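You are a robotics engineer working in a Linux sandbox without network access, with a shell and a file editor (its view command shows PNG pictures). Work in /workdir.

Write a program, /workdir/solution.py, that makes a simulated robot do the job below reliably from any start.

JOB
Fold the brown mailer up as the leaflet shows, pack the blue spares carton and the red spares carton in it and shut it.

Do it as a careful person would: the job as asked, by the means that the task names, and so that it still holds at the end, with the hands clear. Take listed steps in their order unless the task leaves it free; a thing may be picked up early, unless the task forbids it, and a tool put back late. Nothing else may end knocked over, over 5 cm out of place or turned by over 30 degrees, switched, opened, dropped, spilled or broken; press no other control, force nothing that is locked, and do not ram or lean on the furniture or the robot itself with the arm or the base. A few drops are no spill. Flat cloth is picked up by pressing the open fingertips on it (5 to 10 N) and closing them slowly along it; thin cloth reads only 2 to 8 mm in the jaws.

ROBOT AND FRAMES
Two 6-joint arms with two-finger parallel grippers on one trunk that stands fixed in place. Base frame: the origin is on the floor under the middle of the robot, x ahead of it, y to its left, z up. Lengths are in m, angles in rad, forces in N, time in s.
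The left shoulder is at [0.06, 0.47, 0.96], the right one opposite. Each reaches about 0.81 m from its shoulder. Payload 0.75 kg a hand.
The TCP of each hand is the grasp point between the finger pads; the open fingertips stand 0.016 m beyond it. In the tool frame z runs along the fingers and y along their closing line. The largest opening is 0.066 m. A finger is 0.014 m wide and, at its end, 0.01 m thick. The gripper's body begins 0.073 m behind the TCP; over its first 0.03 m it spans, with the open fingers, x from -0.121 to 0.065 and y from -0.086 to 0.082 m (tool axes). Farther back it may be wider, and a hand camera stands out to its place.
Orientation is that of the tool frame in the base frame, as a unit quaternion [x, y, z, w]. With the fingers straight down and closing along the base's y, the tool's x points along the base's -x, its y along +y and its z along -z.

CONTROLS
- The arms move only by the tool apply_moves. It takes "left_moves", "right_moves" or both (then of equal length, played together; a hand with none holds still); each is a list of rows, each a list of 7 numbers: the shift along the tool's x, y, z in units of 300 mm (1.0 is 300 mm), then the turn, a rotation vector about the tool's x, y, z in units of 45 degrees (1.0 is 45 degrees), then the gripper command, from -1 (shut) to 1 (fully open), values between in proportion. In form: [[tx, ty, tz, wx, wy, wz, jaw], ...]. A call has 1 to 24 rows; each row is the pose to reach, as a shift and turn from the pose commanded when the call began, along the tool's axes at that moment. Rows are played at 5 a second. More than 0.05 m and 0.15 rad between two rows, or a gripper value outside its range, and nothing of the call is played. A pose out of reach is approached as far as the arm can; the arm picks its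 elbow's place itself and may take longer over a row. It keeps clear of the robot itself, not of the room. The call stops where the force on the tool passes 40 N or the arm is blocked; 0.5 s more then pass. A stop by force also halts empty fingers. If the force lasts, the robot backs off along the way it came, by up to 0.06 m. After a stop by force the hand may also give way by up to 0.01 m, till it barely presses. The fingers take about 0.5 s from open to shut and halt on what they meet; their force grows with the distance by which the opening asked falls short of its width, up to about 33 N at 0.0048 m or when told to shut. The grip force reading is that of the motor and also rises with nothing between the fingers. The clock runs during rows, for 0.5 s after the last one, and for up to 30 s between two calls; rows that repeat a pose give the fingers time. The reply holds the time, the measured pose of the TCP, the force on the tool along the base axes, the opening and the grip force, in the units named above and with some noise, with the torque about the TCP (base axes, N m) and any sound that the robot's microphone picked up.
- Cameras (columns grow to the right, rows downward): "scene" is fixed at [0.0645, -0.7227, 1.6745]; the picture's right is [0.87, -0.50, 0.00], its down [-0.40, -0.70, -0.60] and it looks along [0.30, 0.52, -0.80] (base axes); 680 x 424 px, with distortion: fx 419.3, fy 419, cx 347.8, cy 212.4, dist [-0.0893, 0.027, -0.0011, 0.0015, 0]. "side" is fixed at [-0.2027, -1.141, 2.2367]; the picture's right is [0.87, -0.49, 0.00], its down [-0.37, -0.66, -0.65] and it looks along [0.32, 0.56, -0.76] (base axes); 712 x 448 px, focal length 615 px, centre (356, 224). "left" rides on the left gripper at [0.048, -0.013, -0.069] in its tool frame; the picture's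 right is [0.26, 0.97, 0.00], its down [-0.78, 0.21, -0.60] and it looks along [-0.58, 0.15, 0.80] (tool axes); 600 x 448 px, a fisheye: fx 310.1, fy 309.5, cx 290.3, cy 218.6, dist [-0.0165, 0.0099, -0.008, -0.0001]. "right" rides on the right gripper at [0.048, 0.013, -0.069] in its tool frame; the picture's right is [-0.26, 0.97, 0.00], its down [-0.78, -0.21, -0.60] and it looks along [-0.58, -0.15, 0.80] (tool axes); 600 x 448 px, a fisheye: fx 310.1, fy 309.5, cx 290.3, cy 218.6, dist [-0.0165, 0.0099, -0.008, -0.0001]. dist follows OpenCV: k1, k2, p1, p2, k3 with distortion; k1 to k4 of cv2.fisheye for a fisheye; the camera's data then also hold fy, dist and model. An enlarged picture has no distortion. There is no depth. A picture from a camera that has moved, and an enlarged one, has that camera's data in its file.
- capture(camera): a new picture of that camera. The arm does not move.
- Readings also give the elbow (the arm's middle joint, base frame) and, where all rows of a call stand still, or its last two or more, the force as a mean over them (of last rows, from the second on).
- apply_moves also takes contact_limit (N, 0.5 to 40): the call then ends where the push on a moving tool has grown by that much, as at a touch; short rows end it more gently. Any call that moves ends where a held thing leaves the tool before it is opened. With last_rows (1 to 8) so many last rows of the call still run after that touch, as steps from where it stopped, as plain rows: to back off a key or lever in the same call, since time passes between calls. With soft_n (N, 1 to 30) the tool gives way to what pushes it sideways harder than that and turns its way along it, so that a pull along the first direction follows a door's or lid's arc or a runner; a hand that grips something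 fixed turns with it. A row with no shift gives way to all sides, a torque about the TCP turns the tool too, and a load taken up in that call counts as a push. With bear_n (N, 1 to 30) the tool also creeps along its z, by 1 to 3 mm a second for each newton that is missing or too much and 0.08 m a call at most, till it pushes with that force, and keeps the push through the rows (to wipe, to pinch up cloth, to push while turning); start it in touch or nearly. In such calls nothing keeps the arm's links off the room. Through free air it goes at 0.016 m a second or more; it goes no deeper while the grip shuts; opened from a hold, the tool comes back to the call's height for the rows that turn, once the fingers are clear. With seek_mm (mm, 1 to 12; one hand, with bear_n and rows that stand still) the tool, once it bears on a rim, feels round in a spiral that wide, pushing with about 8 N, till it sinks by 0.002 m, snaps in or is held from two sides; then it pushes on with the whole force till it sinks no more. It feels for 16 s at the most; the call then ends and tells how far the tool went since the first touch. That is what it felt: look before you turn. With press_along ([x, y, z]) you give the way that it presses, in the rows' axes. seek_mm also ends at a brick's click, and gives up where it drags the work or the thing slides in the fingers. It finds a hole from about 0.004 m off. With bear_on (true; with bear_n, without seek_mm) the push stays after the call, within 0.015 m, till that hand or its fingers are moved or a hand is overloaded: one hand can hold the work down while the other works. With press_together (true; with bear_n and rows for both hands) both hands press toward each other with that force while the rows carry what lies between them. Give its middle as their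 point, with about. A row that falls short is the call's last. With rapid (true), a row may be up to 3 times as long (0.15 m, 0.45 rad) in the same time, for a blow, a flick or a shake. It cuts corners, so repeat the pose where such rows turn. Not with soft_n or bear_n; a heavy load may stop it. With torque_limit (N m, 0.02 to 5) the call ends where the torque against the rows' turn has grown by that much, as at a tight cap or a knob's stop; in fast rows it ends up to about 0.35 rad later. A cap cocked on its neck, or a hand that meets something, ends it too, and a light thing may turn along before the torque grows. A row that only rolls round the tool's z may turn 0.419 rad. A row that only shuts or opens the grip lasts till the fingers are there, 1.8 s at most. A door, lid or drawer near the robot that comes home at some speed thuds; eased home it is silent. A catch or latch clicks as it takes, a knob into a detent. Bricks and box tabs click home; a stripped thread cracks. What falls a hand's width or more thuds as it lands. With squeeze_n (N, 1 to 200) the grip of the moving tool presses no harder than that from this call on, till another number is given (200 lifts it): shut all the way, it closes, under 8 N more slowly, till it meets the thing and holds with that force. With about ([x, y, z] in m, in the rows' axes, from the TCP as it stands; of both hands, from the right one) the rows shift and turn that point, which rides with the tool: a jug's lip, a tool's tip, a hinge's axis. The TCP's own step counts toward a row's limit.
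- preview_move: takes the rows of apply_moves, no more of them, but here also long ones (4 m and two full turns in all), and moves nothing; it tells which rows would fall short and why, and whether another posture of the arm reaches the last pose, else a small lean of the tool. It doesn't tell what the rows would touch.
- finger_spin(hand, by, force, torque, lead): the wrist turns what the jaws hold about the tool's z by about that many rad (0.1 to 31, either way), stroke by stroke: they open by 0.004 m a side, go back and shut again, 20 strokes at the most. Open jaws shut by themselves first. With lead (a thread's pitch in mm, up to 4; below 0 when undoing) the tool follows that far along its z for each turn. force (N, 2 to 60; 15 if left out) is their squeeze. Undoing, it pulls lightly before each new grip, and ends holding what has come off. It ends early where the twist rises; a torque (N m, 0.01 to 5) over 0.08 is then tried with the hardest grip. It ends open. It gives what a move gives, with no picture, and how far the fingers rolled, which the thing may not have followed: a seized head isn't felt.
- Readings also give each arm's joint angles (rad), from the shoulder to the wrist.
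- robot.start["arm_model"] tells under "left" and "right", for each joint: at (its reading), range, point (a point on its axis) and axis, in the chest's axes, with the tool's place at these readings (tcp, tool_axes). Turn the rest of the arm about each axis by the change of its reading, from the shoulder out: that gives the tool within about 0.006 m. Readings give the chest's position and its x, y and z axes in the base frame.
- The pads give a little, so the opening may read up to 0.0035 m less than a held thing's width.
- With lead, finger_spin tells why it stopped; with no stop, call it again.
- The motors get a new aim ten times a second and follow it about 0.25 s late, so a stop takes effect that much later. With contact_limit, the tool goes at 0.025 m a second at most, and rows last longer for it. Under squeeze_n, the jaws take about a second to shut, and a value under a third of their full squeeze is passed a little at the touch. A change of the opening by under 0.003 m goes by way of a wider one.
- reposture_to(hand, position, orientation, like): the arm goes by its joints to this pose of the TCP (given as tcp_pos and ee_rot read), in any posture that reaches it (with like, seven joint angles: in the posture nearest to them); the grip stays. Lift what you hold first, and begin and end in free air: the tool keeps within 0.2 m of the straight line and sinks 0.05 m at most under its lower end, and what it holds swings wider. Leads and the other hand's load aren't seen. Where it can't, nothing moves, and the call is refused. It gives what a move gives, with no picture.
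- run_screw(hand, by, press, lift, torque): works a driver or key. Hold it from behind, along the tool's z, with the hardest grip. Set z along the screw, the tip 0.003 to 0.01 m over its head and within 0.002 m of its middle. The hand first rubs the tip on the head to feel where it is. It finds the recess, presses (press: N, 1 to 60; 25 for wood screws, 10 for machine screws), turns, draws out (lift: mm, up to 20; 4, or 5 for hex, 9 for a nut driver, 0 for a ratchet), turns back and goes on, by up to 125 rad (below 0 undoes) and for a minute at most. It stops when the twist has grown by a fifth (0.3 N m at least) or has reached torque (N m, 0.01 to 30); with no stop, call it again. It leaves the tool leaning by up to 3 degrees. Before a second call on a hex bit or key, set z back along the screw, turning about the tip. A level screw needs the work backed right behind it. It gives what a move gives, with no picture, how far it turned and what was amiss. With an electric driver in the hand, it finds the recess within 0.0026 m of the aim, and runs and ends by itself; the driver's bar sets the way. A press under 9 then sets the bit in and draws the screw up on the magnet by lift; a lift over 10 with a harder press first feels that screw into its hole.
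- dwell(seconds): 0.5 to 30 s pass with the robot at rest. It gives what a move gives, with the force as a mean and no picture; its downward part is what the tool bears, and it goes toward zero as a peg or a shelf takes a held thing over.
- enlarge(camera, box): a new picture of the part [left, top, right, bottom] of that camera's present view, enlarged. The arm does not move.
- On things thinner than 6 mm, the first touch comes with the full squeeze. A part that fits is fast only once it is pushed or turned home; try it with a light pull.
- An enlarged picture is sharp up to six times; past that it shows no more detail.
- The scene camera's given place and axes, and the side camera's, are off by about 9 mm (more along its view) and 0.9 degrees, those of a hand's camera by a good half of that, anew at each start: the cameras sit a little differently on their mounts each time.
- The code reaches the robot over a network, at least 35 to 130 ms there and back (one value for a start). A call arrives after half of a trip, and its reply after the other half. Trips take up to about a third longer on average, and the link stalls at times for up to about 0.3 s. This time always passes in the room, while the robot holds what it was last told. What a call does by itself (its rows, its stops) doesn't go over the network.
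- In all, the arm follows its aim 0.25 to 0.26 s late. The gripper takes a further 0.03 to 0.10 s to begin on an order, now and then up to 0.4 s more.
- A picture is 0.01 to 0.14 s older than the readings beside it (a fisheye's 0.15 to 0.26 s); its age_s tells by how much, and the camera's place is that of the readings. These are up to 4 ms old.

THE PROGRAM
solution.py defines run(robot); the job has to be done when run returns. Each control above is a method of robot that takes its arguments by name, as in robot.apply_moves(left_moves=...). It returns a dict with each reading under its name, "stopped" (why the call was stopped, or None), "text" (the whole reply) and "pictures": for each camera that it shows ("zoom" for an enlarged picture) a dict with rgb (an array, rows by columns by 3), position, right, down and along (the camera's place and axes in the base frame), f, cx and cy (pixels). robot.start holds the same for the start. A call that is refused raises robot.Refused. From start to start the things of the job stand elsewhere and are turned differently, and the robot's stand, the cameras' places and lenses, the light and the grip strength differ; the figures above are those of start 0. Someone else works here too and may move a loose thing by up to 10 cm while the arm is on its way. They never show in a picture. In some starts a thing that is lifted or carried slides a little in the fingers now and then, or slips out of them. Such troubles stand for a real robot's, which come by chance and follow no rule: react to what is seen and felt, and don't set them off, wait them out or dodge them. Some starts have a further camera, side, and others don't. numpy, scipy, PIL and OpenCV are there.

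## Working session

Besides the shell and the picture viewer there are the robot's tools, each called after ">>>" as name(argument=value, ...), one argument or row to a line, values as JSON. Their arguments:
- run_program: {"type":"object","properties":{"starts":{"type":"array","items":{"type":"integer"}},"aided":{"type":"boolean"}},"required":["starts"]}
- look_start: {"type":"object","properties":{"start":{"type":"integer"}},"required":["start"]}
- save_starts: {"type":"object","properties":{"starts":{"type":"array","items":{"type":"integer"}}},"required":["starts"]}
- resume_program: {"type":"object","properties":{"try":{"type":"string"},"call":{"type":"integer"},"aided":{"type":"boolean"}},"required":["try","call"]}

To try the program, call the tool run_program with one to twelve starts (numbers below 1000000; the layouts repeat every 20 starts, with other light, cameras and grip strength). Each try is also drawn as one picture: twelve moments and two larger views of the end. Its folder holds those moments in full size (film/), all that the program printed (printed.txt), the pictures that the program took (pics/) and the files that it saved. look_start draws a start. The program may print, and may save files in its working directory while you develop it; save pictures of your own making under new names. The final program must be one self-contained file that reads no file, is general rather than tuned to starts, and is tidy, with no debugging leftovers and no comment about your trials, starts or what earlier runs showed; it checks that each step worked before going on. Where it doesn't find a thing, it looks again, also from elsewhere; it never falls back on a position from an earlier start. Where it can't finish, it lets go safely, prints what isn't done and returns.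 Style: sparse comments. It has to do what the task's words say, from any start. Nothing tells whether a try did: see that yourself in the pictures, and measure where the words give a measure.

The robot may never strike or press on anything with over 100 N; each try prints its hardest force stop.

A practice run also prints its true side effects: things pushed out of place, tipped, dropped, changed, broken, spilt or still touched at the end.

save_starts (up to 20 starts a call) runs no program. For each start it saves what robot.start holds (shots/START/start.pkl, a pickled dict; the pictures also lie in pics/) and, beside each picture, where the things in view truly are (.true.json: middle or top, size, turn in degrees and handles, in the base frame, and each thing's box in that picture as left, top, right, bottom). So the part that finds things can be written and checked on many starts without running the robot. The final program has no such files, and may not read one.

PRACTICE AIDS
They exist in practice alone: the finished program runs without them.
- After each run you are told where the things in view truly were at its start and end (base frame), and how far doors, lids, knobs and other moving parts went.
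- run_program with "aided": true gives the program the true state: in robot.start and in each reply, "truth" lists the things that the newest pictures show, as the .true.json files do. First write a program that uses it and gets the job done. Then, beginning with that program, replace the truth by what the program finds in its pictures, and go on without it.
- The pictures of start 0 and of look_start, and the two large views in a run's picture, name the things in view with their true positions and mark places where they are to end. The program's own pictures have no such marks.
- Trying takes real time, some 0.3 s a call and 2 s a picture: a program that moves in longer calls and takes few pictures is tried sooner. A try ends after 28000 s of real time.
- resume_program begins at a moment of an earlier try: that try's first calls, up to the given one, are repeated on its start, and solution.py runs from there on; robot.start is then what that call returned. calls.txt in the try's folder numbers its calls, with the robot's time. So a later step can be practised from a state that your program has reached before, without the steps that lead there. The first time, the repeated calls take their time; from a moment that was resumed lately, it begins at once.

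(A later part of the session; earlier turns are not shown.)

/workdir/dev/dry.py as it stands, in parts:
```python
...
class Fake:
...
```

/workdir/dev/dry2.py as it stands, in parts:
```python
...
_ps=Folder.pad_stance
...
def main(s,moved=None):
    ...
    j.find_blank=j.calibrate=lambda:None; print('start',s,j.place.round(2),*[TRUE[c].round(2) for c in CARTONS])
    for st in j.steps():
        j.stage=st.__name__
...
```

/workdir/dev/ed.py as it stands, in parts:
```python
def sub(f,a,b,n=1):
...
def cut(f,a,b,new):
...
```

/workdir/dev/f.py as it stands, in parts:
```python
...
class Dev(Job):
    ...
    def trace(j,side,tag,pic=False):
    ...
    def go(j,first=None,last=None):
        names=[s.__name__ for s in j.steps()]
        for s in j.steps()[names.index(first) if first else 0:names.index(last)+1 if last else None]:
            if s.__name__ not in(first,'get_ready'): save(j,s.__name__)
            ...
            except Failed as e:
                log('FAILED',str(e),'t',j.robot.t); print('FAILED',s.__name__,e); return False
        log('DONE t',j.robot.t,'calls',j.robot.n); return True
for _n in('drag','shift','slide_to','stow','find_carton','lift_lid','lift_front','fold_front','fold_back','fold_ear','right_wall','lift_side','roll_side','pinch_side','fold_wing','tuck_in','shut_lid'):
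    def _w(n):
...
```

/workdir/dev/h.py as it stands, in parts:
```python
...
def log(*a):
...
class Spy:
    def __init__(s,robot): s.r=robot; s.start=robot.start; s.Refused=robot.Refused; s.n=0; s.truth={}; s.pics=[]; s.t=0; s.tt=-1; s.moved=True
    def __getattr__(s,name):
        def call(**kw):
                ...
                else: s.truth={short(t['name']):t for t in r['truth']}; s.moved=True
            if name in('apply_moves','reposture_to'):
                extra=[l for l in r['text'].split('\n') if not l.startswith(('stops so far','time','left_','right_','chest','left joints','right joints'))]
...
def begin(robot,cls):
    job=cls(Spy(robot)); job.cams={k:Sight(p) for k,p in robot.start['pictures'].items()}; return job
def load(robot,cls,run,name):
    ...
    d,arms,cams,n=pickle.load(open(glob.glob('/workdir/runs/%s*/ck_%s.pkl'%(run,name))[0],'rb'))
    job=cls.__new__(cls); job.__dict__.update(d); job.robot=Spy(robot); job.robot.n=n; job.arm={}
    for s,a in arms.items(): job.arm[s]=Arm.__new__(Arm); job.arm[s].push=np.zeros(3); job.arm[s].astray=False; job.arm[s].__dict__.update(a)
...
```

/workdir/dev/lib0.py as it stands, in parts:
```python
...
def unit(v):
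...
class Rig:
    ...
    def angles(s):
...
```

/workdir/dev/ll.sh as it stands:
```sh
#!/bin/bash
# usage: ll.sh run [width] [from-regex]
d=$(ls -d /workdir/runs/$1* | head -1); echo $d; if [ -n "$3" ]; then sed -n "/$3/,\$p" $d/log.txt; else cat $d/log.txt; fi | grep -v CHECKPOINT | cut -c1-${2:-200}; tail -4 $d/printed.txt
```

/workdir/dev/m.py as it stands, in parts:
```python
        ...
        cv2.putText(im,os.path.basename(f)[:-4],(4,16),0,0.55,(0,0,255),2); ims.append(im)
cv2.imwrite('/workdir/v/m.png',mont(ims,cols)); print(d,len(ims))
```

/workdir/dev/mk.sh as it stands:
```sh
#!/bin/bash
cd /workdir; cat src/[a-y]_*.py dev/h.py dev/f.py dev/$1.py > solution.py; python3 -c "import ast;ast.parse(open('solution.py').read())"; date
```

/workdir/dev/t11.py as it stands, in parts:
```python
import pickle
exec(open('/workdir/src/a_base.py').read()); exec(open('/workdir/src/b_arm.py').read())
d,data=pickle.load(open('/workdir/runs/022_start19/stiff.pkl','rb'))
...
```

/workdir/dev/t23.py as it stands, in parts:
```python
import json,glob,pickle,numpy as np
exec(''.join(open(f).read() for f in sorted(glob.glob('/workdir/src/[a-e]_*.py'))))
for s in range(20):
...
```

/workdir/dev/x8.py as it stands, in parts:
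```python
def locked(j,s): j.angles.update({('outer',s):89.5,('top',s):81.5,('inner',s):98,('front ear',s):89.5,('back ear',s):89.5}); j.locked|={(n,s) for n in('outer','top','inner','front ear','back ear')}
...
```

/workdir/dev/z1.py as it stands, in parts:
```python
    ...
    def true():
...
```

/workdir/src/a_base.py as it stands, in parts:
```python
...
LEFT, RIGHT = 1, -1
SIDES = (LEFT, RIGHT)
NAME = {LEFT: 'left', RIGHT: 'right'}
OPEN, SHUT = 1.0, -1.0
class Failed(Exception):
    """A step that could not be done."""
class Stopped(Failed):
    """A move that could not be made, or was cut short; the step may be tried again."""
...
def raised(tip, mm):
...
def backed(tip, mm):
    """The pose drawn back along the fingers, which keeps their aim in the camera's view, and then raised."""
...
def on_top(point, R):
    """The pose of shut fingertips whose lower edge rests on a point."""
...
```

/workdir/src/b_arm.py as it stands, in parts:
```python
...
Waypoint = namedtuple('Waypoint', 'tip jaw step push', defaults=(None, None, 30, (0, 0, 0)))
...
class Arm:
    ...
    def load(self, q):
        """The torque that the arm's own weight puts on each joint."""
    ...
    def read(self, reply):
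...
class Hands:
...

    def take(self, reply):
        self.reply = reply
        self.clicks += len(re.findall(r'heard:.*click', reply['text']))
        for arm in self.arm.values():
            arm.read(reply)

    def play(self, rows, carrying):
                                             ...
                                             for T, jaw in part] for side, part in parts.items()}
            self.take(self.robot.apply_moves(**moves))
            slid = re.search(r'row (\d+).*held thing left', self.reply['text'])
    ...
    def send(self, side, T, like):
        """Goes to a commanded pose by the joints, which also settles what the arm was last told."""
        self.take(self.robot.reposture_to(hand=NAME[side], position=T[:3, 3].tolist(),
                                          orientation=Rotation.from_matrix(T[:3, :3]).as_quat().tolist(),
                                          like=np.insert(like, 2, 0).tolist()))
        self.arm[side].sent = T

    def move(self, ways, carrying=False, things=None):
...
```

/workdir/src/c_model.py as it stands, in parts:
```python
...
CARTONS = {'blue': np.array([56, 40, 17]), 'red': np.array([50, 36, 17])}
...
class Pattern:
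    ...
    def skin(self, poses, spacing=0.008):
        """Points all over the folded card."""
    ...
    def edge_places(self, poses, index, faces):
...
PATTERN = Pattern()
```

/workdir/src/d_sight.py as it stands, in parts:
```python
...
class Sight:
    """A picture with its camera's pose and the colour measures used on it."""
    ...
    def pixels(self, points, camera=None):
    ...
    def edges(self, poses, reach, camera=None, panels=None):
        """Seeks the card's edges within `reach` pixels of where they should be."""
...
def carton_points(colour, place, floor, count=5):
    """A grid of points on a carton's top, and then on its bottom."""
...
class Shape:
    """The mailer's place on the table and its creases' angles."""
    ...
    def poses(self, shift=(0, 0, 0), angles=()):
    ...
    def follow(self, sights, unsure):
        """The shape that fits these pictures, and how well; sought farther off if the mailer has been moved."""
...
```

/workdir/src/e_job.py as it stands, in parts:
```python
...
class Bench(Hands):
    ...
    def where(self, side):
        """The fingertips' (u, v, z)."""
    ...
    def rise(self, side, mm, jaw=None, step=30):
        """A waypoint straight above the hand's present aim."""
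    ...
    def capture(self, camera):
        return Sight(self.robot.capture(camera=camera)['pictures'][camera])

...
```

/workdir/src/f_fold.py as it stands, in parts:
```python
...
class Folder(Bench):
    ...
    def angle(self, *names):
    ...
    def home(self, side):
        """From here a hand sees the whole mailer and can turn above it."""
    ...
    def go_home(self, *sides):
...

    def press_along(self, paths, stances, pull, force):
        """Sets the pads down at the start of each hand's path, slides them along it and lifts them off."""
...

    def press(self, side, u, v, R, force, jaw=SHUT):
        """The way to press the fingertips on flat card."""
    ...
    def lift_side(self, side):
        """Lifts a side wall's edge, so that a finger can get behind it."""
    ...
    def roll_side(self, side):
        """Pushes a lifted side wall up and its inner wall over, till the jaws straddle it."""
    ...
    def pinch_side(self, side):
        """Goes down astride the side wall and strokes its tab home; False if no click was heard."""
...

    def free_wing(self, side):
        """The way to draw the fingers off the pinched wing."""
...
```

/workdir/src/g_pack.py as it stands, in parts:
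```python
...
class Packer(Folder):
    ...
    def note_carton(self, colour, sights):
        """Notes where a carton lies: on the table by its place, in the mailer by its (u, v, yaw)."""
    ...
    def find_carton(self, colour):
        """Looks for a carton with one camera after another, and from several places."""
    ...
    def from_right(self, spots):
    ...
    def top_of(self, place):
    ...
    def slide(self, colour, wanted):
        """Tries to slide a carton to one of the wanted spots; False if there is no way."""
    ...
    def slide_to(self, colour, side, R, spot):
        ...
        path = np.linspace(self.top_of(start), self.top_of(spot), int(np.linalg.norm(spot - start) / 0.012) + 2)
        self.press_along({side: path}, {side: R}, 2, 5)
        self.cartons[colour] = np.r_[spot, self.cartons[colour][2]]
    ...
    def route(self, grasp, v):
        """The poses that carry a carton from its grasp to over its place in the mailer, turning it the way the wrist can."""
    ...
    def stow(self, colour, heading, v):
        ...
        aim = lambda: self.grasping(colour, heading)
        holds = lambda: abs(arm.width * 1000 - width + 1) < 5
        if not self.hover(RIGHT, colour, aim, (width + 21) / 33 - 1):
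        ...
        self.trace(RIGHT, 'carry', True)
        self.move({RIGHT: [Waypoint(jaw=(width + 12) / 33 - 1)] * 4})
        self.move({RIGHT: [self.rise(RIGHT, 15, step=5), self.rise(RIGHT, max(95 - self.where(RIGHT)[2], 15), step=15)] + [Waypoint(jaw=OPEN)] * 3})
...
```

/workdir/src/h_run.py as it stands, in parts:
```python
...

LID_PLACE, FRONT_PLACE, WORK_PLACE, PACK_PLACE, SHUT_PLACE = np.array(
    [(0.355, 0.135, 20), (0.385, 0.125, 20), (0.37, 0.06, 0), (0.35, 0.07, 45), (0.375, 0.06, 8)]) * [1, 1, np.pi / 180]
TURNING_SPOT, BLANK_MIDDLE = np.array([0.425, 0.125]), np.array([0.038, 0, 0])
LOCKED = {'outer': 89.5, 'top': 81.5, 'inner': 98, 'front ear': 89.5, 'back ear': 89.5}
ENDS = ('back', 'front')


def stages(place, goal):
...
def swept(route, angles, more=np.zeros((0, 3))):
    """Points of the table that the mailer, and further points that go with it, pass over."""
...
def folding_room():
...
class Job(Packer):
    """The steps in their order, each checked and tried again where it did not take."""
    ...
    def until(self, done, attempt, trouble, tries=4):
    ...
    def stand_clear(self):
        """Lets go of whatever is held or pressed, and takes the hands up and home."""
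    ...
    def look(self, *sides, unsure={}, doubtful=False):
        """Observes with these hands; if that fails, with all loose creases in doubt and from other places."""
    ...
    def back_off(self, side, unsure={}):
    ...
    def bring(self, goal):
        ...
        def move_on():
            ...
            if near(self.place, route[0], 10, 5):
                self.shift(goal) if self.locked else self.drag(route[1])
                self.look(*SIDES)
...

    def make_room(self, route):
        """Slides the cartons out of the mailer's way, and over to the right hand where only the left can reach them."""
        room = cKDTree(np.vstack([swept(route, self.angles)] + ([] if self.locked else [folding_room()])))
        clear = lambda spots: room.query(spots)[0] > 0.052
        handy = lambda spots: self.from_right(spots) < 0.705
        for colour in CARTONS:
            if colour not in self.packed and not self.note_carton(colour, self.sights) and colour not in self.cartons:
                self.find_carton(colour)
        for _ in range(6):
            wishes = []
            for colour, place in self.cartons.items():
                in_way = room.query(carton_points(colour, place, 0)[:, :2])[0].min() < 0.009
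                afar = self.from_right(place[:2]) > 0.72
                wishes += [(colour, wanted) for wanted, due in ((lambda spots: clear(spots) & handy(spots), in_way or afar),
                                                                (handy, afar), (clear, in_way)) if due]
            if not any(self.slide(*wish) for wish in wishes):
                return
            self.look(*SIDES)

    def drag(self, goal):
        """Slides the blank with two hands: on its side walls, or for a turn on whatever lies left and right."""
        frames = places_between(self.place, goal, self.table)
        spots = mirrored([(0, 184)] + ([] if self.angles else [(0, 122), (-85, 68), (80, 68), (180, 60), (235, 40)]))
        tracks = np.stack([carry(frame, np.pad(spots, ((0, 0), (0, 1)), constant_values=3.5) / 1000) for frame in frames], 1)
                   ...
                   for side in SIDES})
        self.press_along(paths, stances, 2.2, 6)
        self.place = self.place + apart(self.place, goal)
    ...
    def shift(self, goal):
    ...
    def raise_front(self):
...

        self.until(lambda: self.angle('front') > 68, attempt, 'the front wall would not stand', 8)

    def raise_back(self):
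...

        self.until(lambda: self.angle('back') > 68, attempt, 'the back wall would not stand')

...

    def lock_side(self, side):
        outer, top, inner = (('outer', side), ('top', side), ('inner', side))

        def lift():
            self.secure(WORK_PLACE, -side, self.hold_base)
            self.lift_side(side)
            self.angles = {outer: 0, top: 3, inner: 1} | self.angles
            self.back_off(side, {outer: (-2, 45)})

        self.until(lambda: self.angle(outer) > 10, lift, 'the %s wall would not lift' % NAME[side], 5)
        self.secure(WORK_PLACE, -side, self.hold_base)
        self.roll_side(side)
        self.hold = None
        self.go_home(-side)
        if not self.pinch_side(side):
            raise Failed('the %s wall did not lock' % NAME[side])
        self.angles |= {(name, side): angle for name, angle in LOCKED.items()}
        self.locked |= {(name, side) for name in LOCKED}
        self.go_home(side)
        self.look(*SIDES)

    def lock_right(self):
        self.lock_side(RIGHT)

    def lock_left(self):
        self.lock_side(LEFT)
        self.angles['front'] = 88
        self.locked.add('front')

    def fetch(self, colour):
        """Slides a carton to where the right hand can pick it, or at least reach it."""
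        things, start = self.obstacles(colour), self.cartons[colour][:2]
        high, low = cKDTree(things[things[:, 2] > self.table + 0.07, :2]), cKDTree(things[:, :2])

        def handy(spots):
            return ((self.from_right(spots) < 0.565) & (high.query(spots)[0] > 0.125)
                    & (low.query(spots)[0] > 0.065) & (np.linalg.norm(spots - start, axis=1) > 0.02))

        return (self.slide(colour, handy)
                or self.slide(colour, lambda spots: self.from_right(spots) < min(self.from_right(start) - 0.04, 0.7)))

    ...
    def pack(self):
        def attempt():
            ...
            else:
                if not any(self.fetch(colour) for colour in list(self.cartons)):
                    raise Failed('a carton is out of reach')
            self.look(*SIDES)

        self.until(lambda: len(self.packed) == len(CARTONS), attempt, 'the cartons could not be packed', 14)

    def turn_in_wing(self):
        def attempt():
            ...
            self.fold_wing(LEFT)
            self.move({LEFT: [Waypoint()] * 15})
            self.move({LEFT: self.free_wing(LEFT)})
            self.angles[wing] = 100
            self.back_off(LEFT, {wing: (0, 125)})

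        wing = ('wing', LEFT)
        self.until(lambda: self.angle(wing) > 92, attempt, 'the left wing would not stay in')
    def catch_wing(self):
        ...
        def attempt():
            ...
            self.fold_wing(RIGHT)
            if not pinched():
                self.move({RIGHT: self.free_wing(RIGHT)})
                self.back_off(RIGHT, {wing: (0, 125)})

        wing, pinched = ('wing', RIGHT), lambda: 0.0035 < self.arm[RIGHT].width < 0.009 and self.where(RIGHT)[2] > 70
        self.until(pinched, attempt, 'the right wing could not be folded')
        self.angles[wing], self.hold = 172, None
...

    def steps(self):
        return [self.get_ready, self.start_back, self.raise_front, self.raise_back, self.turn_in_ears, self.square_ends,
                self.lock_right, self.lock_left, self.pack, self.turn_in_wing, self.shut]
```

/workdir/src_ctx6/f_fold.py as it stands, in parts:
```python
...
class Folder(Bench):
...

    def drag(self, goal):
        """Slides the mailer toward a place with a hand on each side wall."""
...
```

```bash
cd /workdir; dev/ll.sh 065 200
```

```text
/workdir/runs/065_start11
## o001 27 OK 0.98 at [383, 66, 342] moved [1, 0, 0]  err -1 4 0 
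>  y 10 6 2.5 1 change [-13.3, 68.8, 38.3]
    left way [-134.1, 67.0] slip [-36.0, 3.9, 0.6] lag [-1.3, 0.8, -0.8] tilt [-0.2, 0.0, 0.0] F [-3.2, 3.2, 8.4] [5.8, -1.7, -2.2]
    right way [107.5, 70.6] slip [15.4, 7.2, 0.3] lag [-1.6, -0.2, -1.5] tilt [0.3, -0.0, -0.2] F [0.0, 1.9, 9.7] [-9.6, -9.0, 8.1]
    left over [10.3, -2.8, -8.3]
>  x 0 6 2.2 1 change [39.7, -2.2, -3.7]
    left way [51.3, -0.2] slip [6.1, -1.5, -0.0] lag [-2.7, -0.0, -0.8] tilt [0.2, 0.5, 0.1] F [-1.0, -0.6, 11.5] [-9.5, 2.3, 10.2]
    right way [28.1, -4.2] slip [3.6, -0.7, 0.3] lag [-0.3, 0.6, -0.5] tilt [0.3, 0.3, -0.1] F [-5.6, -6.4, 11.4] [-11.5, -7.5, 9.0]
    left over [-6.7, 2.2, 1.7]
>  x 0 6 2.2 1 change [-43.3, 2.8, 10.3]
    left way [-75.3, -5.7] slip [-54.3, 4.5, 0.6] lag [-1.6, 0.4, -0.5] tilt [0.2, 0.4, -0.0] F [2.6, -0.5, 11.7] [6.3, -2.0, -1.8]
    right way [-11.3, 11.3] slip [-1.0, 1.4, 0.4] lag [7.1, -5.0, -0.3] tilt [0.3, -0.1, 0.5] F [-0.4, -2.6, 11.6] [3.5, -2.8, 7.4]
    left over [30.3, 2.2, -7.3]
>  x -18 6 2.2 1 change [19.7, -7.2, -4.7]
    left way [34.5, -4.5] slip [6.6, -1.5, 0.3] lag [-2.4, 0.5, -1.0] tilt [-0.2, 0.3, 0.3] F [0.3, -1.5, 9.0] [-9.8, 2.3, 8.7]
    right way [4.9, -9.9] slip [-0.7, -2.2, 0.6] lag [1.2, -2.4, -0.2] tilt [0.1, 0.1, 0.2] F [-0.7, -2.5, 13.0] [3.6, 7.9, -0.2]
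    left over [-3.7, 2.2, 1.7]
>  x -18 6 2.2 1 change [-46.3, 2.8, 10.3]
    left way [-78.3, -5.7] slip [-39.5, -1.4, 0.6] lag [-0.7, -0.3, -0.8] tilt [0.0, -0.0, -0.2] F [-3.5, 2.0, 9.5] [6.9, -2.1, -1.3]
    right way [-14.3, 11.3] slip [2.0, 0.6, 0.1] lag [2.3, -2.8, -0.5] tilt [0.1, 0.1, 0.1] F [-3.4, -3.9, 11.2] [7.6, 1.4, 8.9]
    left over [19.3, 5.2, -6.3]
>  x 10 6 2.2 1 change [30.7, -10.2, -5.7]
    left way [48.6, -6.8] slip [9.4, -3.1, -0.4] lag [-3.2, 0.4, -0.9] tilt [0.2, 0.6, -0.0] F [0.1, -0.1, 9.4] [-9.7, 1.8, 10.4]
    right way [12.8, -13.6] slip [-1.9, -3.0, 0.6] lag [0.5, -0.7, -0.4] tilt [-0.1, -0.1, 0.1] F [1.5, 1.6, 15.1] [4.5, 9.8, 4.4]
    left over [-4.7, 2.2, 2.7]
>  x 10 6 2.2 1 change [-45.3, 2.8, 9.3]
    left way [-74.2, -5.1] slip [-23.5, 1.9, 0.1] lag [0.5, 0.5, -0.5] tilt [0.0, 0.2, 0.3] F [-2.3, 2.3, 8.8] [7.4, -0.6, 1.2]
    right way [-16.5, 10.7] slip [-4.2, 2.4, 0.6] lag [-1.6, 0.2, -0.0] tilt [0.1, 0.2, -0.4] F [-7.5, -6.4, 12.1] [8.2, 4.1, 0.8]
    left over [15.3, 3.2, -4.3]
>  y 10 6 2.5 1 change [34.7, -8.2, -7.7]
    left way [58.8, -3.1] slip [10.3, -0.7, 0.1] lag [-2.4, -0.2, -1.3] tilt [-0.3, 0.3, -0.1] F [-0.5, -0.7, 8.0] [-7.5, 0.8, 8.7]
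    right way [10.6, -13.2] slip [1.9, -8.0, 1.3] lag [6.3, -7.8, -0.2] tilt [0.4, -0.3, 0.9] F [-6.1, -5.3, 11.3] [2.2, 5.0, 0.1]
    left over [-4.7, -0.8, 2.7]
>  y 10 6 2.5 1 change [-45.3, 5.8, 9.3]
    left way [-74.2, -2.1] slip [-28.0, 3.3, 0.4] lag [-0.9, 1.0, -1.0] tilt [-0.3, 0.2, -0.1] F [-1.7, 2.1, 7.9] [6.0, -1.7, -0.7]
    right way [-16.5, 13.7] slip [-0.6, 3.1, 0.4] lag [0.7, -2.0, -1.1] tilt [0.3, -0.2, -0.2] F [-2.5, -3.4, 10.5] [1.5, -3.8, 5.9]
    left over [15.3, 2.2, -4.3]
>  x 0 10 3.5 1 change [34.7, -7.2, -7.7]
    left way [58.8, -2.1] slip [5.3, -0.6, -0.1] lag [-4.0, -0.8, -1.0] tilt [0.3, 0.6, 0.2] F [-2.2, -0.1, 13.9] [-12.9, 2.7, 16.9]
    right way [10.6, -12.2] slip [4.7, -10.2, 0.2] lag [8.1, -8.9, -0.7] tilt [0.1, 0.0, 0.9] F [5.2, 6.1, 16.4] [6.2, 9.8, 6.2]
    left over [-2.7, 0.2, 1.7]
>  x 0 10 3.5 1 change [-47.3, 4.8, 10.3]
    left way [-79.3, -3.7] slip [-40.7, 3.3, 0.3] lag [-0.9, 0.6, -0.6] tilt [0.2, 0.3, -0.6] F [1.5, 0.2, 12.5] [7.9, 0.0, 5.1]
    right way [-15.3, 13.3] slip [1.6, 1.0, 0.5] lag [4.3, -4.8, -0.4] tilt [0.1, 0.2, 0.6] F [5.0, 5.2, 15.9] [-1.7, -10.3, 11.4]
    left over [21.3, 2.2, -6.3]
>  x -18 10 3.5 1 change [28.7, -7.2, -5.7]
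    left way [46.6, -3.8] slip [9.0, -1.8, 0.0] lag [-4.8, 0.3, -1.2] tilt [-0.0, 0.9, 0.2] F [-1.4, 0.4, 13.8] [-12.1, 3.8, 13.6]
    right way [10.8, -10.6] slip [1.4, 0.1, -0.1] lag [-1.1, 1.9, -1.1] tilt [-0.0, 0.1, 0.1] F [-6.2, -6.3, 16.1] [-1.0, 7.6, 11.0]
    left over [-8.7, 3.2, 1.7]
>  x -18 10 3.5 1 change [-41.3, 1.8, 10.3]
    left way [-73.3, -6.7] slip [-33.0, 1.5, 0.5] lag [1.0, -1.8, -0.7] tilt [-0.0, -0.2, -0.2] F [2.1, 0.1, 11.8] [8.9, -2.3, 3.0]
    right way [-9.3, 10.3] slip [-0.7, 0.0, 0.4] lag [4.4, -2.4, -0.6] tilt [0.3, 0.2, -0.0] F [-4.2, -6.1, 16.9] [1.1, -8.0, 12.1]
    left over [21.3, 2.2, -4.3]
```

```bash
cd /workdir; cp -r src src_ctx10a; cat > dev/t35.py <<'E'
import sys; sys.argv=['x','0']
src=open('/workdir/dev/dry2.py').read().split("for s in (range(20)")[0]
exec(src)
Fake.start=pickle.load(open('/workdir/shots/0/start.pkl','rb')); J=j=Dev(Spy(Fake())); j.last=''; j.stage=''
j.place=PACK_PLACE.copy(); j.angles={(n,s):a for n,a in LOCKED.items() for s in SIDES}|dict(front=88,back=86,lid=3); j.locked={'front'}
for s in SIDES: j.arm[s].aim=j.home(s).tip
things=PATTERN.skin(j.poses); around=[things[things[:,2]>j.table+.01]]
xs=np.arange(.46,.72,.03); print('      ',*['%7.2f'%x for x in xs])
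for y in np.arange(.08,-.22,-.03):
    row=[]
    for x in xs:
        R=_ps(j,RIGHT,np.array([j.top_of(np.array([x,y]))]),around,66)
        row.append('      -' if R is None else '%4d/%2d'%(np.degrees(np.arctan2(-R[1,0],-R[0,0])),np.degrees(np.arcsin(-R[2,0]))))
    print('%6.2f'%y,*row)
E
dev/mk.sh all; python3 dev/t35.py; python3 - <<'E'
import glob,json,numpy as np
for s in range(20):
    T={}
    for f in glob.glob('/workdir/shots/%d/**/*.true.json'%s,recursive=True):
        d=json.load(open(f)); d=d if isinstance(d,list) else d.get('things',d)
        for t in d: T[t['name']]=t
    print(s,*[(np.round(np.array(T[n]['centre'][:2])*1000).astype(int).tolist(),int(T[n]['yaw'])) for n in('brown mailer','blue spares carton','red spares carton')])
E
```

```text
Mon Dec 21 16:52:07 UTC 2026
          0.46    0.49    0.52    0.55    0.58    0.61    0.64    0.67    0.70
  0.08       -       -       -       -       -       -       -       -       -
  0.05       -       -       -       -       -       -       -       -       -
  0.02       -   78/39   76/39   75/50       -       -       -       -       -
 -0.01   63/29   46/29   75/20   73/29   56/39   39/39       -       -       -
 -0.04   32/10   45/10   58/20   71/20   39/29   38/39   36/50       -       -
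 -0.07   30/ 0   42/10   56/10   24/20   22/20   36/29   34/39   33/50       -
 -0.10   -2/ 0   -4/ 0    8/10    7/10   20/20   33/29   32/29   31/39   30/50
 -0.13   -4/ 0   -6/ 0    6/ 0    4/10   18/10   16/20   30/29   29/39   27/50
 -0.16   -7/ 0    5/ 0    3/ 0    2/ 0   15/10   14/20   13/20   26/29   25/39
 -0.19    4/ 0    3/ 0    1/ 0    0/ 0   13/10   11/10   10/20   24/29   23/39
0 ([394, 149], -70) ([540, -163], 89) ([564, -1], 158)
1 ([385, 196], -85) ([545, -174], -113) ([545, -29], 107)
2 ([348, 133], -55) ([419, -150], 30) ([581, -140], 97)
3 ([448, 164], -71) ([406, -142], -35) ([627, -76], 154)
4 ([318, 90], -91) ([460, -129], 98) ([529, -168], -59)
5 ([338, 92], -92) ([583, -125], -164) ([487, -104], 35)
6 ([434, 153], 55) ([379, -137], 68) ([558, -118], -135)
7 ([308, 64], -84) ([460, -127], 41) ([559, -122], -5)
8 ([347, 131], -118) ([654, 114], 162) ([640, -74], 78)
9 ([367, 92], -108) ([489, -146], 97) ([575, -145], 19)
10 ([320, -4], -104) ([668, -161], 6) ([494, -201], 148)
11 ([382, 70], -108) ([423, -163], -91) ([667, -187], 58)
12 ([404, 206], -94) ([524, -104], -101) ([569, 0], 134)
13 ([317, 32], -78) ([610, -41], 20) ([580, -141], -134)
14 ([394, 75], 57) ([564, -21], 117) ([545, -152], 12)
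15 ([354, 132], -119) ([460, -100], -68) ([611, -92], -158)
16 ([316, 60], -82) ([680, -157], -30) ([618, -53], 175)
17 ([370, 8], 47) ([591, -102], -75) ([666, -180], 34)
18 ([386, 131], -69) ([570, -94], 69) ([680, -167], 50)
19 ([351, 15], -65) ([625, -107], 157) ([524, -144], -38)
```

```bash
cd /workdir; cat dev/ed.py; cat > dev/e1.py <<'E'
exec(open('/workdir/dev/ed.py').read())
# refusals count as stops
sub('b_arm.py','''    def take(self, reply):
        self.reply = reply
        self.clicks += len(re.findall(r'heard:.*click', reply['text']))
        for arm in self.arm.values():
            arm.read(reply)
''','''    def call(self, control, **arguments):
        try:
            reply = getattr(self.robot, control)(**arguments)
        except self.robot.Refused as why:
            raise Stopped('the robot refused: %s' % why) from why
        self.clicks += len(re.findall(r'heard:.*click', reply['text']))
        return reply

    def take(self, reply):
        self.reply = reply
        for arm in self.arm.values():
            arm.read(reply)
''')
sub('b_arm.py',"self.take(self.robot.apply_moves(**moves))","self.take(self.call('apply_moves', **moves))")
sub('b_arm.py','''        self.take(self.robot.reposture_to(hand=NAME[side], position=T[:3, 3].tolist(),
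                                          orientation=Rotation.from_matrix(T[:3, :3]).as_quat().tolist(),
                                          like=np.insert(like, 2, 0).tolist()))''','''        self.take(self.call('reposture_to', hand=NAME[side], position=T[:3, 3].tolist(),
                            orientation=Rotation.from_matrix(T[:3, :3]).as_quat().tolist(), like=np.insert(like, 2, 0).tolist()))''')
sub('e_job.py',"Sight(self.robot.capture(camera=camera)['pictures'][camera])","Sight(self.call('capture', camera=camera)['pictures'][camera])")
# pressing force by direction
cut('f_fold.py','    def press_along(','    def press(self','''    def press_along(self, paths, stances, force):
        """Sets the pads down at the start of each hand's path, slides them along it and lifts them off.

        A hand that goes farther than the other, or toward its shoulder, slips sooner and so presses harder.
        """
        tips = {side: [on_top(point, stances[side]) for point in path] for side, path in paths.items()}
        longest, down = max(np.linalg.norm(path[-1] - path[0]) for path in paths.values()) + 1e-6, {}
        for side, path in paths.items():
            share, outward = (path[-1] - path[0]) / longest, unit((path.mean(0) - self.arm[side].shoulder) * [1, 1, 0])
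            down[side] = -force * (0.5 + 0.5 * np.linalg.norm(share) - 0.4 * share @ outward) * Z
        self.move({side: [Waypoint(raised(way[0], 10), SHUT, 20), Waypoint(way[0], step=4)] + [Waypoint(push=down[side])] * 2
                   for side, way in tips.items()})
        self.move({side: [Waypoint(B, push=max(-0.35 * down[side][2], 2) * unit((B - A)[:3, 3] + 1e-9) + down[side])
                          for A, B in zip(way, way[1:])] + [Waypoint(push=down[side])] for side, way in tips.items()})
        self.trace(RIGHT if RIGHT in paths else LEFT, 'slid', True)
        self.way_out |= {side: [Waypoint(backed(way[-1], 120))] for side, way in tips.items()}
        self.move({side: [self.rise(side, 0), self.rise(side, 12, step=4), Waypoint(backed(way[-1], 60))] for side, way in tips.items()})

''')
sub('g_pack.py',"self.press_along({side: path}, {side: R}, 2, 5)","self.press_along({side: path}, {side: R}, 5.5)")
sub('h_run.py',"self.press_along(paths, stances, 2.2, 6)","self.press_along(paths, stances, 8)")
sub('h_run.py',"self.shift(goal) if self.locked else self.drag(route[1])","self.shift(goal) if self.angle('front') > STANDING else self.drag(route[1])")
sub('h_run.py',"self.angle('front') > 68,","self.angle('front') > STANDING,")
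sub('h_run.py',"self.angle('back') > 68,","self.angle('back') > STANDING,")
sub('h_run.py',"ENDS = ('back', 'front')\n","ENDS = ('back', 'front')\nSTANDING = 68\n")
sub('h_run.py','''LID_PLACE, FRONT_PLACE, WORK_PLACE, PACK_PLACE, SHUT_PLACE = np.array(
    [(0.355, 0.135, 20), (0.385, 0.125, 20), (0.37, 0.06, 0), (0.35, 0.07, 45), (0.375, 0.06, 8)]) * [1, 1, np.pi / 180]''',
'''# Where both arms reach best for each stage of the work.
LID_PLACE, FRONT_PLACE, WORK_PLACE, PACK_PLACE, ASIDE_PLACE, SHUT_PLACE = np.array(
    [(0.355, 0.135, 20), (0.385, 0.125, 20), (0.37, 0.06, 0), (0.35, 0.07, 45), (0.34, 0.06, 0), (0.375, 0.06, 8)]) * [1, 1, np.pi / 180]''')
cut('h_run.py','    def make_room(','    def drag(','''    def make_room(self, route):
        """Slides the cartons out of the mailer's way and over to the right hand; gives how many slides that took."""
        room = cKDTree(np.vstack([swept(route, self.angles)] + ([] if self.locked else [folding_room()])))
        clear = lambda spots: room.query(spots)[0] > 0.052
        within = lambda spots: self.from_right(spots) < 0.705
        handy = lambda spots, slack=0: (self.from_right(spots) < 0.665 + slack) & (spots[..., 1] < slack - 0.05)
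        for colour in CARTONS:
            if colour not in self.packed and not self.note_carton(colour, self.sights) and colour not in self.cartons:
                self.find_carton(colour)
        for count in range(7):
            wishes = []
            for colour, place in self.cartons.items():
                in_way = room.query(carton_points(colour, place, 0)[:, :2])[0].min() < 0.009
                afar = self.from_right(place[:2]) > 0.72
                wishes += [(colour, wanted) for wanted, due in (
                    (lambda spots: clear(spots) & handy(spots), in_way or not handy(place[:2], 0.025)),
                    (lambda spots: clear(spots) & within(spots), in_way or afar), (within, afar), (clear, in_way)) if due]
            if not any(self.slide(*wish) for wish in wishes):
                break
            self.look(*SIDES)
        return count

''')
cut('h_run.py','    def lock_side(','    def fetch(','''    def lock_side(self, side):
        outer, top, inner = (('outer', side), ('top', side), ('inner', side))

        def lift():
            self.lift_side(side)
            self.angles = {outer: 0, top: 3, inner: 1} | self.angles
            self.back_off(side, {outer: (-2, 45)})

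        def roll():
            self.roll_side(side)
            self.hold = None
            self.go_home(-side)
            clicked = self.pinch_side(side)
            self.angles |= {(name, side): angle for name, angle in LOCKED.items()}
            self.go_home(side)
            if not clicked:
                self.look(*SIDES, unsure={outer: (35, 95)})
            if self.angle(outer) > 80:
                self.angles |= {(name, side): angle for name, angle in LOCKED.items()}
                self.locked |= {(name, side) for name in LOCKED}
                self.look(*SIDES)
            else:
                self.angles |= {top: 55, inner: 25}
                self.look(*SIDES, unsure={top: (15, 90), inner: (0, 80)})

        def attempt():
            self.secure(WORK_PLACE, -side, self.hold_base)
            roll() if self.angle(outer) > 10 else lift()

        self.until(lambda: outer in self.locked, attempt, 'the %s wall would not lock' % NAME[side], 8)

    def lock_right(self):
        self.lock_side(RIGHT)

    def lock_left(self):
        self.lock_side(LEFT)
        self.angles['front'] = 88
        self.locked.add('front')

''')
sub('h_run.py','''                if not any(self.fetch(colour) for colour in list(self.cartons)):
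                    raise Failed('a carton is out of reach')
''','''                if not any(self.fetch(colour) for colour in list(self.cartons)):
                    self.bring(ASIDE_PLACE)
                    if not self.make_room([ASIDE_PLACE, PACK_PLACE]):
                        raise Failed('a carton is out of reach')
''')
sub('h_run.py','''            self.move({LEFT: [Waypoint()] * 15})
            self.move({LEFT: self.free_wing(LEFT)})
            self.angles[wing] = 100
            self.back_off(LEFT, {wing: (0, 125)})
''','''            self.move({LEFT: [Waypoint()] * 15})
            least = 75 if self.pinches_wing(LEFT) else 0
            self.move({LEFT: self.free_wing(LEFT)})
            self.angles[wing] = 100
            self.back_off(LEFT, {wing: (least, 125)})
''')
sub('h_run.py','''            if not pinched():
''','''            if not self.pinches_wing(RIGHT):
''')
sub('h_run.py','''        wing, pinched = ('wing', RIGHT), lambda: 0.0035 < self.arm[RIGHT].width < 0.009 and self.where(RIGHT)[2] > 70
        self.until(pinched, attempt,''','''        wing = ('wing', RIGHT)
        self.until(lambda: self.pinches_wing(RIGHT), attempt,''')
sub('f_fold.py','''    def free_wing(''','''    def pinches_wing(self, side):
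        """Whether the jaws are shut on two layers of card."""
        return 0.0035 < self.arm[side].width < 0.009 and self.where(side)[2] > 70

    def free_wing(''')
sub('g_pack.py',"holds = lambda: abs(arm.width * 1000 - width + 1) < 5","holds = lambda: arm.width > 0.012")
sub('g_pack.py',"self.move({RIGHT: [Waypoint(jaw=(width + 12) / 33 - 1)] * 4})","self.move({RIGHT: [Waypoint(jaw=min((max(width, arm.width * 1000) + 12) / 33 - 1, OPEN))] * 4})")
E
python3 dev/e1.py && dev/mk.sh all && grep -h -E '^## .*(Lid=[6-9][0-9]|Lid=10)' runs/064_start*/log.txt | tail -22 | cut -c1-170; ls runs/064_start112/ck* runs/064_start108/ck* | tr '\n' ' '
```

```text
def sub(f,a,b,n=1):
    s=open('/workdir/src/'+f).read(); assert s.count(a)>=1,(f,a)
    if n==1: assert s.count(a)==1,(f,a,s.count(a))
    open('/workdir/src/'+f,'w').write(s.replace(a,b))
def cut(f,a,b,new):
    s=open('/workdir/src/'+f).read(); i=s.index(a); k=s.index(b,i) if b else len(s)
    open('/workdir/src/'+f,'w').write(s[:i]+new+s[k:])
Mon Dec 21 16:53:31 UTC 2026
## o119 448 OK 0.70 at [382, 65, 4] moved [3, 5, -3]  err 2 2 0 B=92 Lid=68 T=99(103) lW=106 rW=173
## o122 461 OK 0.72 at [374, 64, 3] moved [-8, -1, -1]  err 3 1 0 B=90 Lid=84 T=79 lW=106 rW=101
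## o116 437 OK 0.69 at [377, 76, 1] moved [7, 8, -6]  err -1 -1 -1 B=92 Lid=68 T=100 lW=101 rW=173
## o119 450 OK 0.78 at [369, 77, 0] moved [-9, 1, -1]  err 0 -1 0 B=90 Lid=83 T=83 lW=102 rW=101
## o113 421 OK 0.69 at [381, 75, -1] moved [7, 7, -6]  err 4 -2 -1 B=93 Lid=68 T=100 lW=102 rW=172
## o116 434 OK 0.64 at [373, 76, -2] moved [-9, 2, 0]  err 3 -3 -0 B=92 Lid=82 T=89 lW=102 rW=101
## o117 436 OK 0.72 at [379, 73, 2] moved [5, 6, -5]  err 2 -1 -0 B=92 Lid=68 T=100 lW=106(99) rW=172
## o120 449 OK 0.72 at [370, 74, 2] moved [-9, 1, -1]  err 5 -2 -1 B=89 Lid=84 T=81 lW=106(99) rW=101
## o123 453 OK 0.77 at [380, 70, 0] moved [5, 6, -5]  err 2 -1 1 B=91 Lid=67 T=100 lW=104(100) rW=173
## o126 466 OK 0.65 at [366, 59, 0] moved [-14, -12, -1]  err 8 -3 0 B=86 Lid=87 T=81 lW=104(100) rW=101
## o127 465 OK 0.73 at [380, 74, 363] moved [3, 8, -2]  err -2 4 0 B=91 Lid=67 T=99(103) lW=106(100) rW=172
## o130 478 OK 0.65 at [367, 72, 362] moved [-13, -2, 0]  err 3 3 1 B=86 Lid=87 T=78 lW=106(100) rW=101
## o123 442 OK 0.76 at [379, 68, 3] moved [2, 7, -3]  err 2 2 1 B=91 Lid=66 T=99(103) lW=106(100) rW=172
## o126 458 OK 0.63 at [365, 56, 5] moved [-14, -12, 2]  err 6 4 1 B=86 Lid=87 T=80 lW=106(100) rW=101
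## o139 503 OK 0.74 at [379, 68, 0] moved [5, 5, -6]  err 1 -4 -0 B=91 Lid=67 T=100 lW=105(100) rW=173
## o142 516 OK 0.63 at [370, 69, 1] moved [-9, 1, 1]  err 3 -4 -1 B=89 Lid=83 T=79 lW=105(99) rW=101ls: cannot access 'runs/064_start112/ck*': No such file or directory
ls: cannot access 'runs/064_start108/ck*': No such file or directory
```

```bash
cd /workdir; (python3 dev/dry2.py 0,1,2,3,4,5,6,7,8,9 > v/d1.txt 2>&1 &) ; python3 dev/dry2.py 10,11,12,13,14,15,16,17,18,19 > v/d2.txt 2>&1; sleep 20; cat v/d1.txt v/d2.txt | grep -v stow | cut -c1-200
```

```text
start 0 [0.39 0.15 0.35] [ 0.54 -0.16  1.55] [ 0.56 -0.    2.76]
  #  > slide_to red -1 f42/l29 [568, -56]
  #  > slide_to red -1 f24/l20 [436, -104]
start 1 [0.38 0.2  0.09] [ 0.55 -0.17 -1.97] [ 0.55 -0.03  1.87]
  #  > slide_to red -1 f57/l29 [436, -104]
start 2 [0.35 0.13 0.61] [ 0.42 -0.15  0.52] [ 0.58 -0.14  1.69]
  #  > slide_to blue -1 f7/l0 [496, -140]
start 3 [0.45 0.16 0.33] [ 0.41 -0.14 -0.61] [ 0.63 -0.08  2.69]
  #  > slide_to blue -1 f7/l0 [496, -140]
  #  > slide_to red -1 f34/l29 [604, -92]
  #  > slide_to red -1 f34/l20 [436, -104]
start 4 [ 0.32  0.09 -0.02] [ 0.46 -0.13  1.71] [ 0.53 -0.17 -1.03]
  #  > slide_to blue -1 f23/l10 [544, -80]
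start 5 [ 0.34  0.09 -0.03] [ 0.58 -0.12 -2.86] [ 0.49 -0.1   0.61]
  #  > slide_to red -1 f24/l20 [556, -56]
start 6 [0.43 0.15 2.53] [ 0.38 -0.14  1.19] [ 0.56 -0.12 -2.36]
  #  > drag [425, 87, 1581]
  #  > drag [394, 103, 631]
start 7 [0.31 0.06 0.1 ] [ 0.46 -0.13  0.72] [ 0.56 -0.12 -0.09]
  #  > slide_to blue -1 f42/l20 [544, -20]
  #  > slide_to blue -1 f42/l20 [556, -56]
start 8 [ 0.35  0.13 -0.49] [0.65 0.11 2.83] [ 0.64 -0.07  1.36]
  #  > slide_to red -1 f34/l39 [604, -92]
  #  > slide_to blue 1 f-56/l39 [580, 4]
  #  > slide_to blue -1 f72/l50 [544, -56]
  #  > slide_to blue -1 f40/l20 [436, -104]
  #  > slide_to red -1 f34/l20 [436, -104]
start 9 [ 0.37  0.09 -0.31] [ 0.49 -0.15  1.69] [ 0.57 -0.14  0.33]
start 10 [ 0.32 -0.   -0.24] [ 0.67 -0.16  0.1 ] [ 0.49 -0.2   2.58]
  #  > slide_to blue -1 f26/l29 [520, -152]
start 11 [ 0.38  0.07 -0.31] [ 0.42 -0.16 -1.59] [ 0.67 -0.19  1.01]
  #  > slide_to blue -1 f3/l0 [544, -152]
  #  > slide_to red -1 f25/l29 [532, -176]
start 12 [ 0.4   0.21 -0.07] [ 0.52 -0.1  -1.76] [0.57 0.   2.34]
  #  > slide_to red -1 f42/l29 [604, -92]
  #  > slide_to red -1 f34/l20 [436, -104]
start 13 [0.32 0.03 0.21] [ 0.61 -0.04  0.35] [ 0.58 -0.14 -2.34]
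  #  > slide_to blue -1 f37/l39 [580, -56]
  #  > slide_to blue -1 f38/l29 [436, -104]
start 14 [0.39 0.08 2.57] [ 0.56 -0.02  2.04] [ 0.55 -0.15  0.21]
  #  > slide_to blue -1 f41/l29 [592, -92]
  #  > drag [427, 87, 1616]
  #  > drag [395, 102, 666]
  #  > slide_to blue -1 f20/l20 [436, -104]
start 15 [ 0.35  0.13 -0.51] [ 0.46 -0.1  -1.19] [ 0.61 -0.09 -2.76]
  #  > slide_to blue -1 f7/l10 [532, -104]
  #  > slide_to red -1 f34/l29 [436, -104]
start 16 [0.32 0.06 0.14] [ 0.68 -0.16 -0.52] [ 0.62 -0.05  3.05]
  #  > slide_to blue -1 f26/l29 [640, -152]
  #  > slide_to red -1 f36/l39 [592, -80]
  #  > slide_to blue -1 f28/l20 [520, -152]
  #  > slide_to red -1 f21/l20 [436, -104]
start 17 [0.37 0.01 2.39] [ 0.59 -0.1  -1.31] [ 0.67 -0.18  0.59]
  #  > drag [420, 87, 1441]
  #  > drag [391, 107, 491]
  #  > slide_to blue -1 f19/l20 [436, -104]
  #  > slide_to red -1 f25/l29 [532, -176]
start 18 [0.39 0.13 0.37] [ 0.57 -0.09  1.2 ] [ 0.68 -0.17  0.87]
  #  > slide_to red -1 f26/l29 [640, -164]
  #  > slide_to red -1 f12/l20 [532, -164]
start 19 [0.35 0.02 0.44] [ 0.62 -0.11  2.74] [ 0.52 -0.14 -0.66]
  #  > slide_to blue -1 f32/l29 [436, -104]
```

```bash
cd /workdir; cat > dev/t36.py <<'E'
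import glob,pickle,sys,numpy as np
exec(''.join(open(f).read() for f in sorted(glob.glob('/workdir/src/[a-e]_*.py'))))
ims=[]
for d,n in (('101','o122'),('106','o126')):
    S,ang,place,table,T,unsure,locked=pickle.load(open('/workdir/runs/064_start%s/%s.pkl'%(d,n),'rb'))
    ss=[]
    for l,p in S: x=Sight(l); x.pose=p; ss.append(x)
    sh,share=Shape(place,table,ang,locked).follow(ss,unsure); print(share,{str(k):round(v) for k,v in sh.angles.items() if k not in locked},{k:v.get('now') for k,v in T.items() if 'now' in v})
    for x in ss:
        e=x.edges(sh.poses(),3); P=x.pixels(PATTERN.edge_places(sh.poses(),e['index'],e['faces'])); c=P.mean(0).astype(int); w=100
        im=cv2.resize(x.lens['rgb'][c[1]-w:c[1]+w,c[0]-w:c[0]+w,::-1],None,fx=3,fy=3,interpolation=cv2.INTER_CUBIC)
        for p,ok in zip(P,e['clear']&(np.abs(e['shift'])<1.8)): cv2.circle(im,tuple(((p-c+w+.5)*3).astype(int).tolist()),2,(0,255,0) if ok else (0,0,255),-1)
        ims.append(im)
cv2.imwrite('/workdir/v/m.png',np.vstack([np.hstack(ims[:2]),np.hstack(ims[2:])]))
E
python3 dev/t36.py
```

```text
Traceback (most recent call last):
  File "/workdir/dev/t36.py", line 5, in <module>
    S,ang,place,table,T,unsure,locked=pickle.load(open('/workdir/runs/064_start%s/%s.pkl'%(d,n),'rb'))
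                                                  ~~~~^^^^^^^^^^^^^^^^^^^^^^^^^^^^^^^^^^^^^^^^^^^^^^^
FileNotFoundError: [Errno 2] No such file or directory: '/workdir/runs/064_start101/o122.pkl'
```

View /workdir/v/m.png

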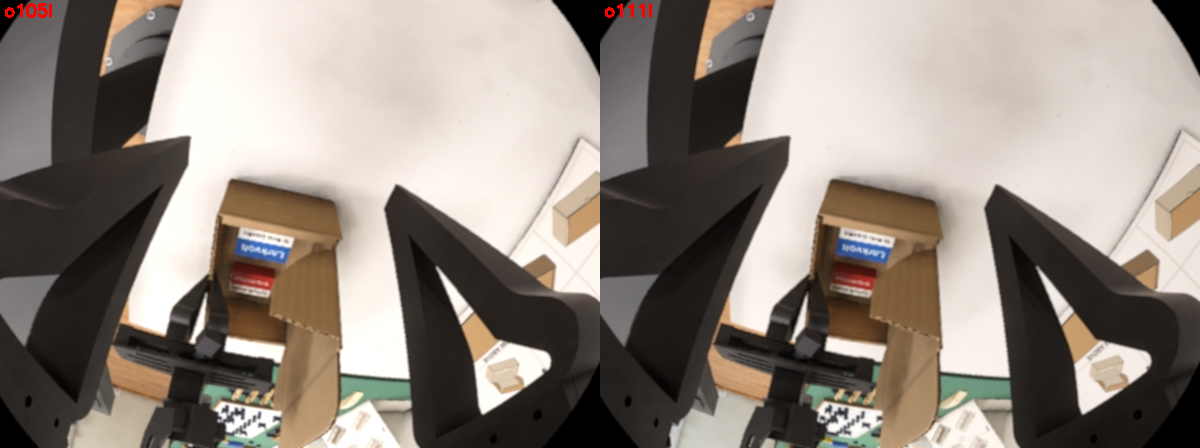

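```bash
cd /workdir; df -h /workdir | tail -1; du -sh runs; cat > dev/e2.py <<'E'
exec(open('/workdir/dev/ed.py').read())
cut('h_run.py','    def steps(self):',None,'''    def steps(self):
        return [('find the flat mailer', self.get_ready), ('start the back wall', self.start_back),
                ('raise the front wall', self.raise_front), ('raise the back wall', self.raise_back),
                ('turn in the ears', self.turn_in_ears), ('square the front and back walls', self.square_ends),
                ('lock the right wall', self.lock_right), ('lock the left wall', self.lock_left),
                ('pack the cartons', self.pack), ('turn in the left wing', self.turn_in_wing), ('shut the lid', self.shut)]


def run(robot):
    job = Job(robot)
    steps = job.steps()
    for k, (_, step) in enumerate(steps):
        try:
            step()
        except Failed as why:
            print('Given up: %s. Not done: %s.' % (why, ', '.join(words for words, _ in steps[k:])))
            if job.place is not None:
                with suppress(Failed):
                    job.stand_clear()
            return
    print('The mailer is folded, packed and shut.')
''')
E
python3 dev/e2.py
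python3 - <<'E'
s=open('/workdir/dev/f.py').read()
s=s.replace("names=[s.__name__ for s in j.steps()]","steps=[s for _,s in j.steps()]; names=[s.__name__ for s in steps]").replace("for s in j.steps()[names","for s in steps[names")
s=s.replace("log('FAILED',str(e),'t',j.robot.t); print('FAILED',s.__name__,e); return False","log('FAILED',str(e),'t',j.robot.t); print('FAILED',s.__name__,e)\n                with suppress(Failed): j.stand_clear()\n                return False")
open('/workdir/dev/f.py','w').write(s)
s=open('/workdir/dev/dry2.py').read().replace("for st in j.steps():","for _,st in j.steps():")
open('/workdir/dev/dry2.py','w').write(s)
s=open('/workdir/dev/h.py').read()
s=s.replace("            if name in('apply_moves','reposture_to'):","            if name=='enlarge' and 'heard' in r['text']: log('   HEARD in enlarge',s.n); s.job.clicks+=1\n            if name in('apply_moves','reposture_to'):")
s=s.replace("job=cls(Spy(robot)); job.cams","job=cls(Spy(robot)); job.robot.job=job; job.cams").replace("job.robot.n=n; job.arm={}","job.robot.n=n; job.robot.job=job; job.arm={}")
s=s.replace("def __init__(s,robot): s.r=robot;","def __init__(s,robot): s.job=None; s.r=robot;")
open('/workdir/dev/h.py','w').write(s)
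E
cat > dev/fin.sh <<'E'
#!/bin/bash
# builds the final program
cd /workdir; cat src/[a-y]_*.py | grep -v 'self\.trace(' | sed 's/except Stopped as why:$/except Stopped:/' > solution.py; python3 -c "import ast;ast.parse(open('solution.py').read())"; python3 -m pyflakes solution.py 2>/dev/null; wc -l solution.py; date
E
chmod +x dev/fin.sh; dev/mk.sh all; python3 dev/dry2.py 8 | tail -3
```

```text
/dev/vda        252G  3.8G   78G   5% /
2.2G	runs
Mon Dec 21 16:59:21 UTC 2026
  #  > stow blue 5.97 32
  #  > slide_to red -1 f34/l20 [436, -104]
  #  > stow red 1.36 -32.0
```

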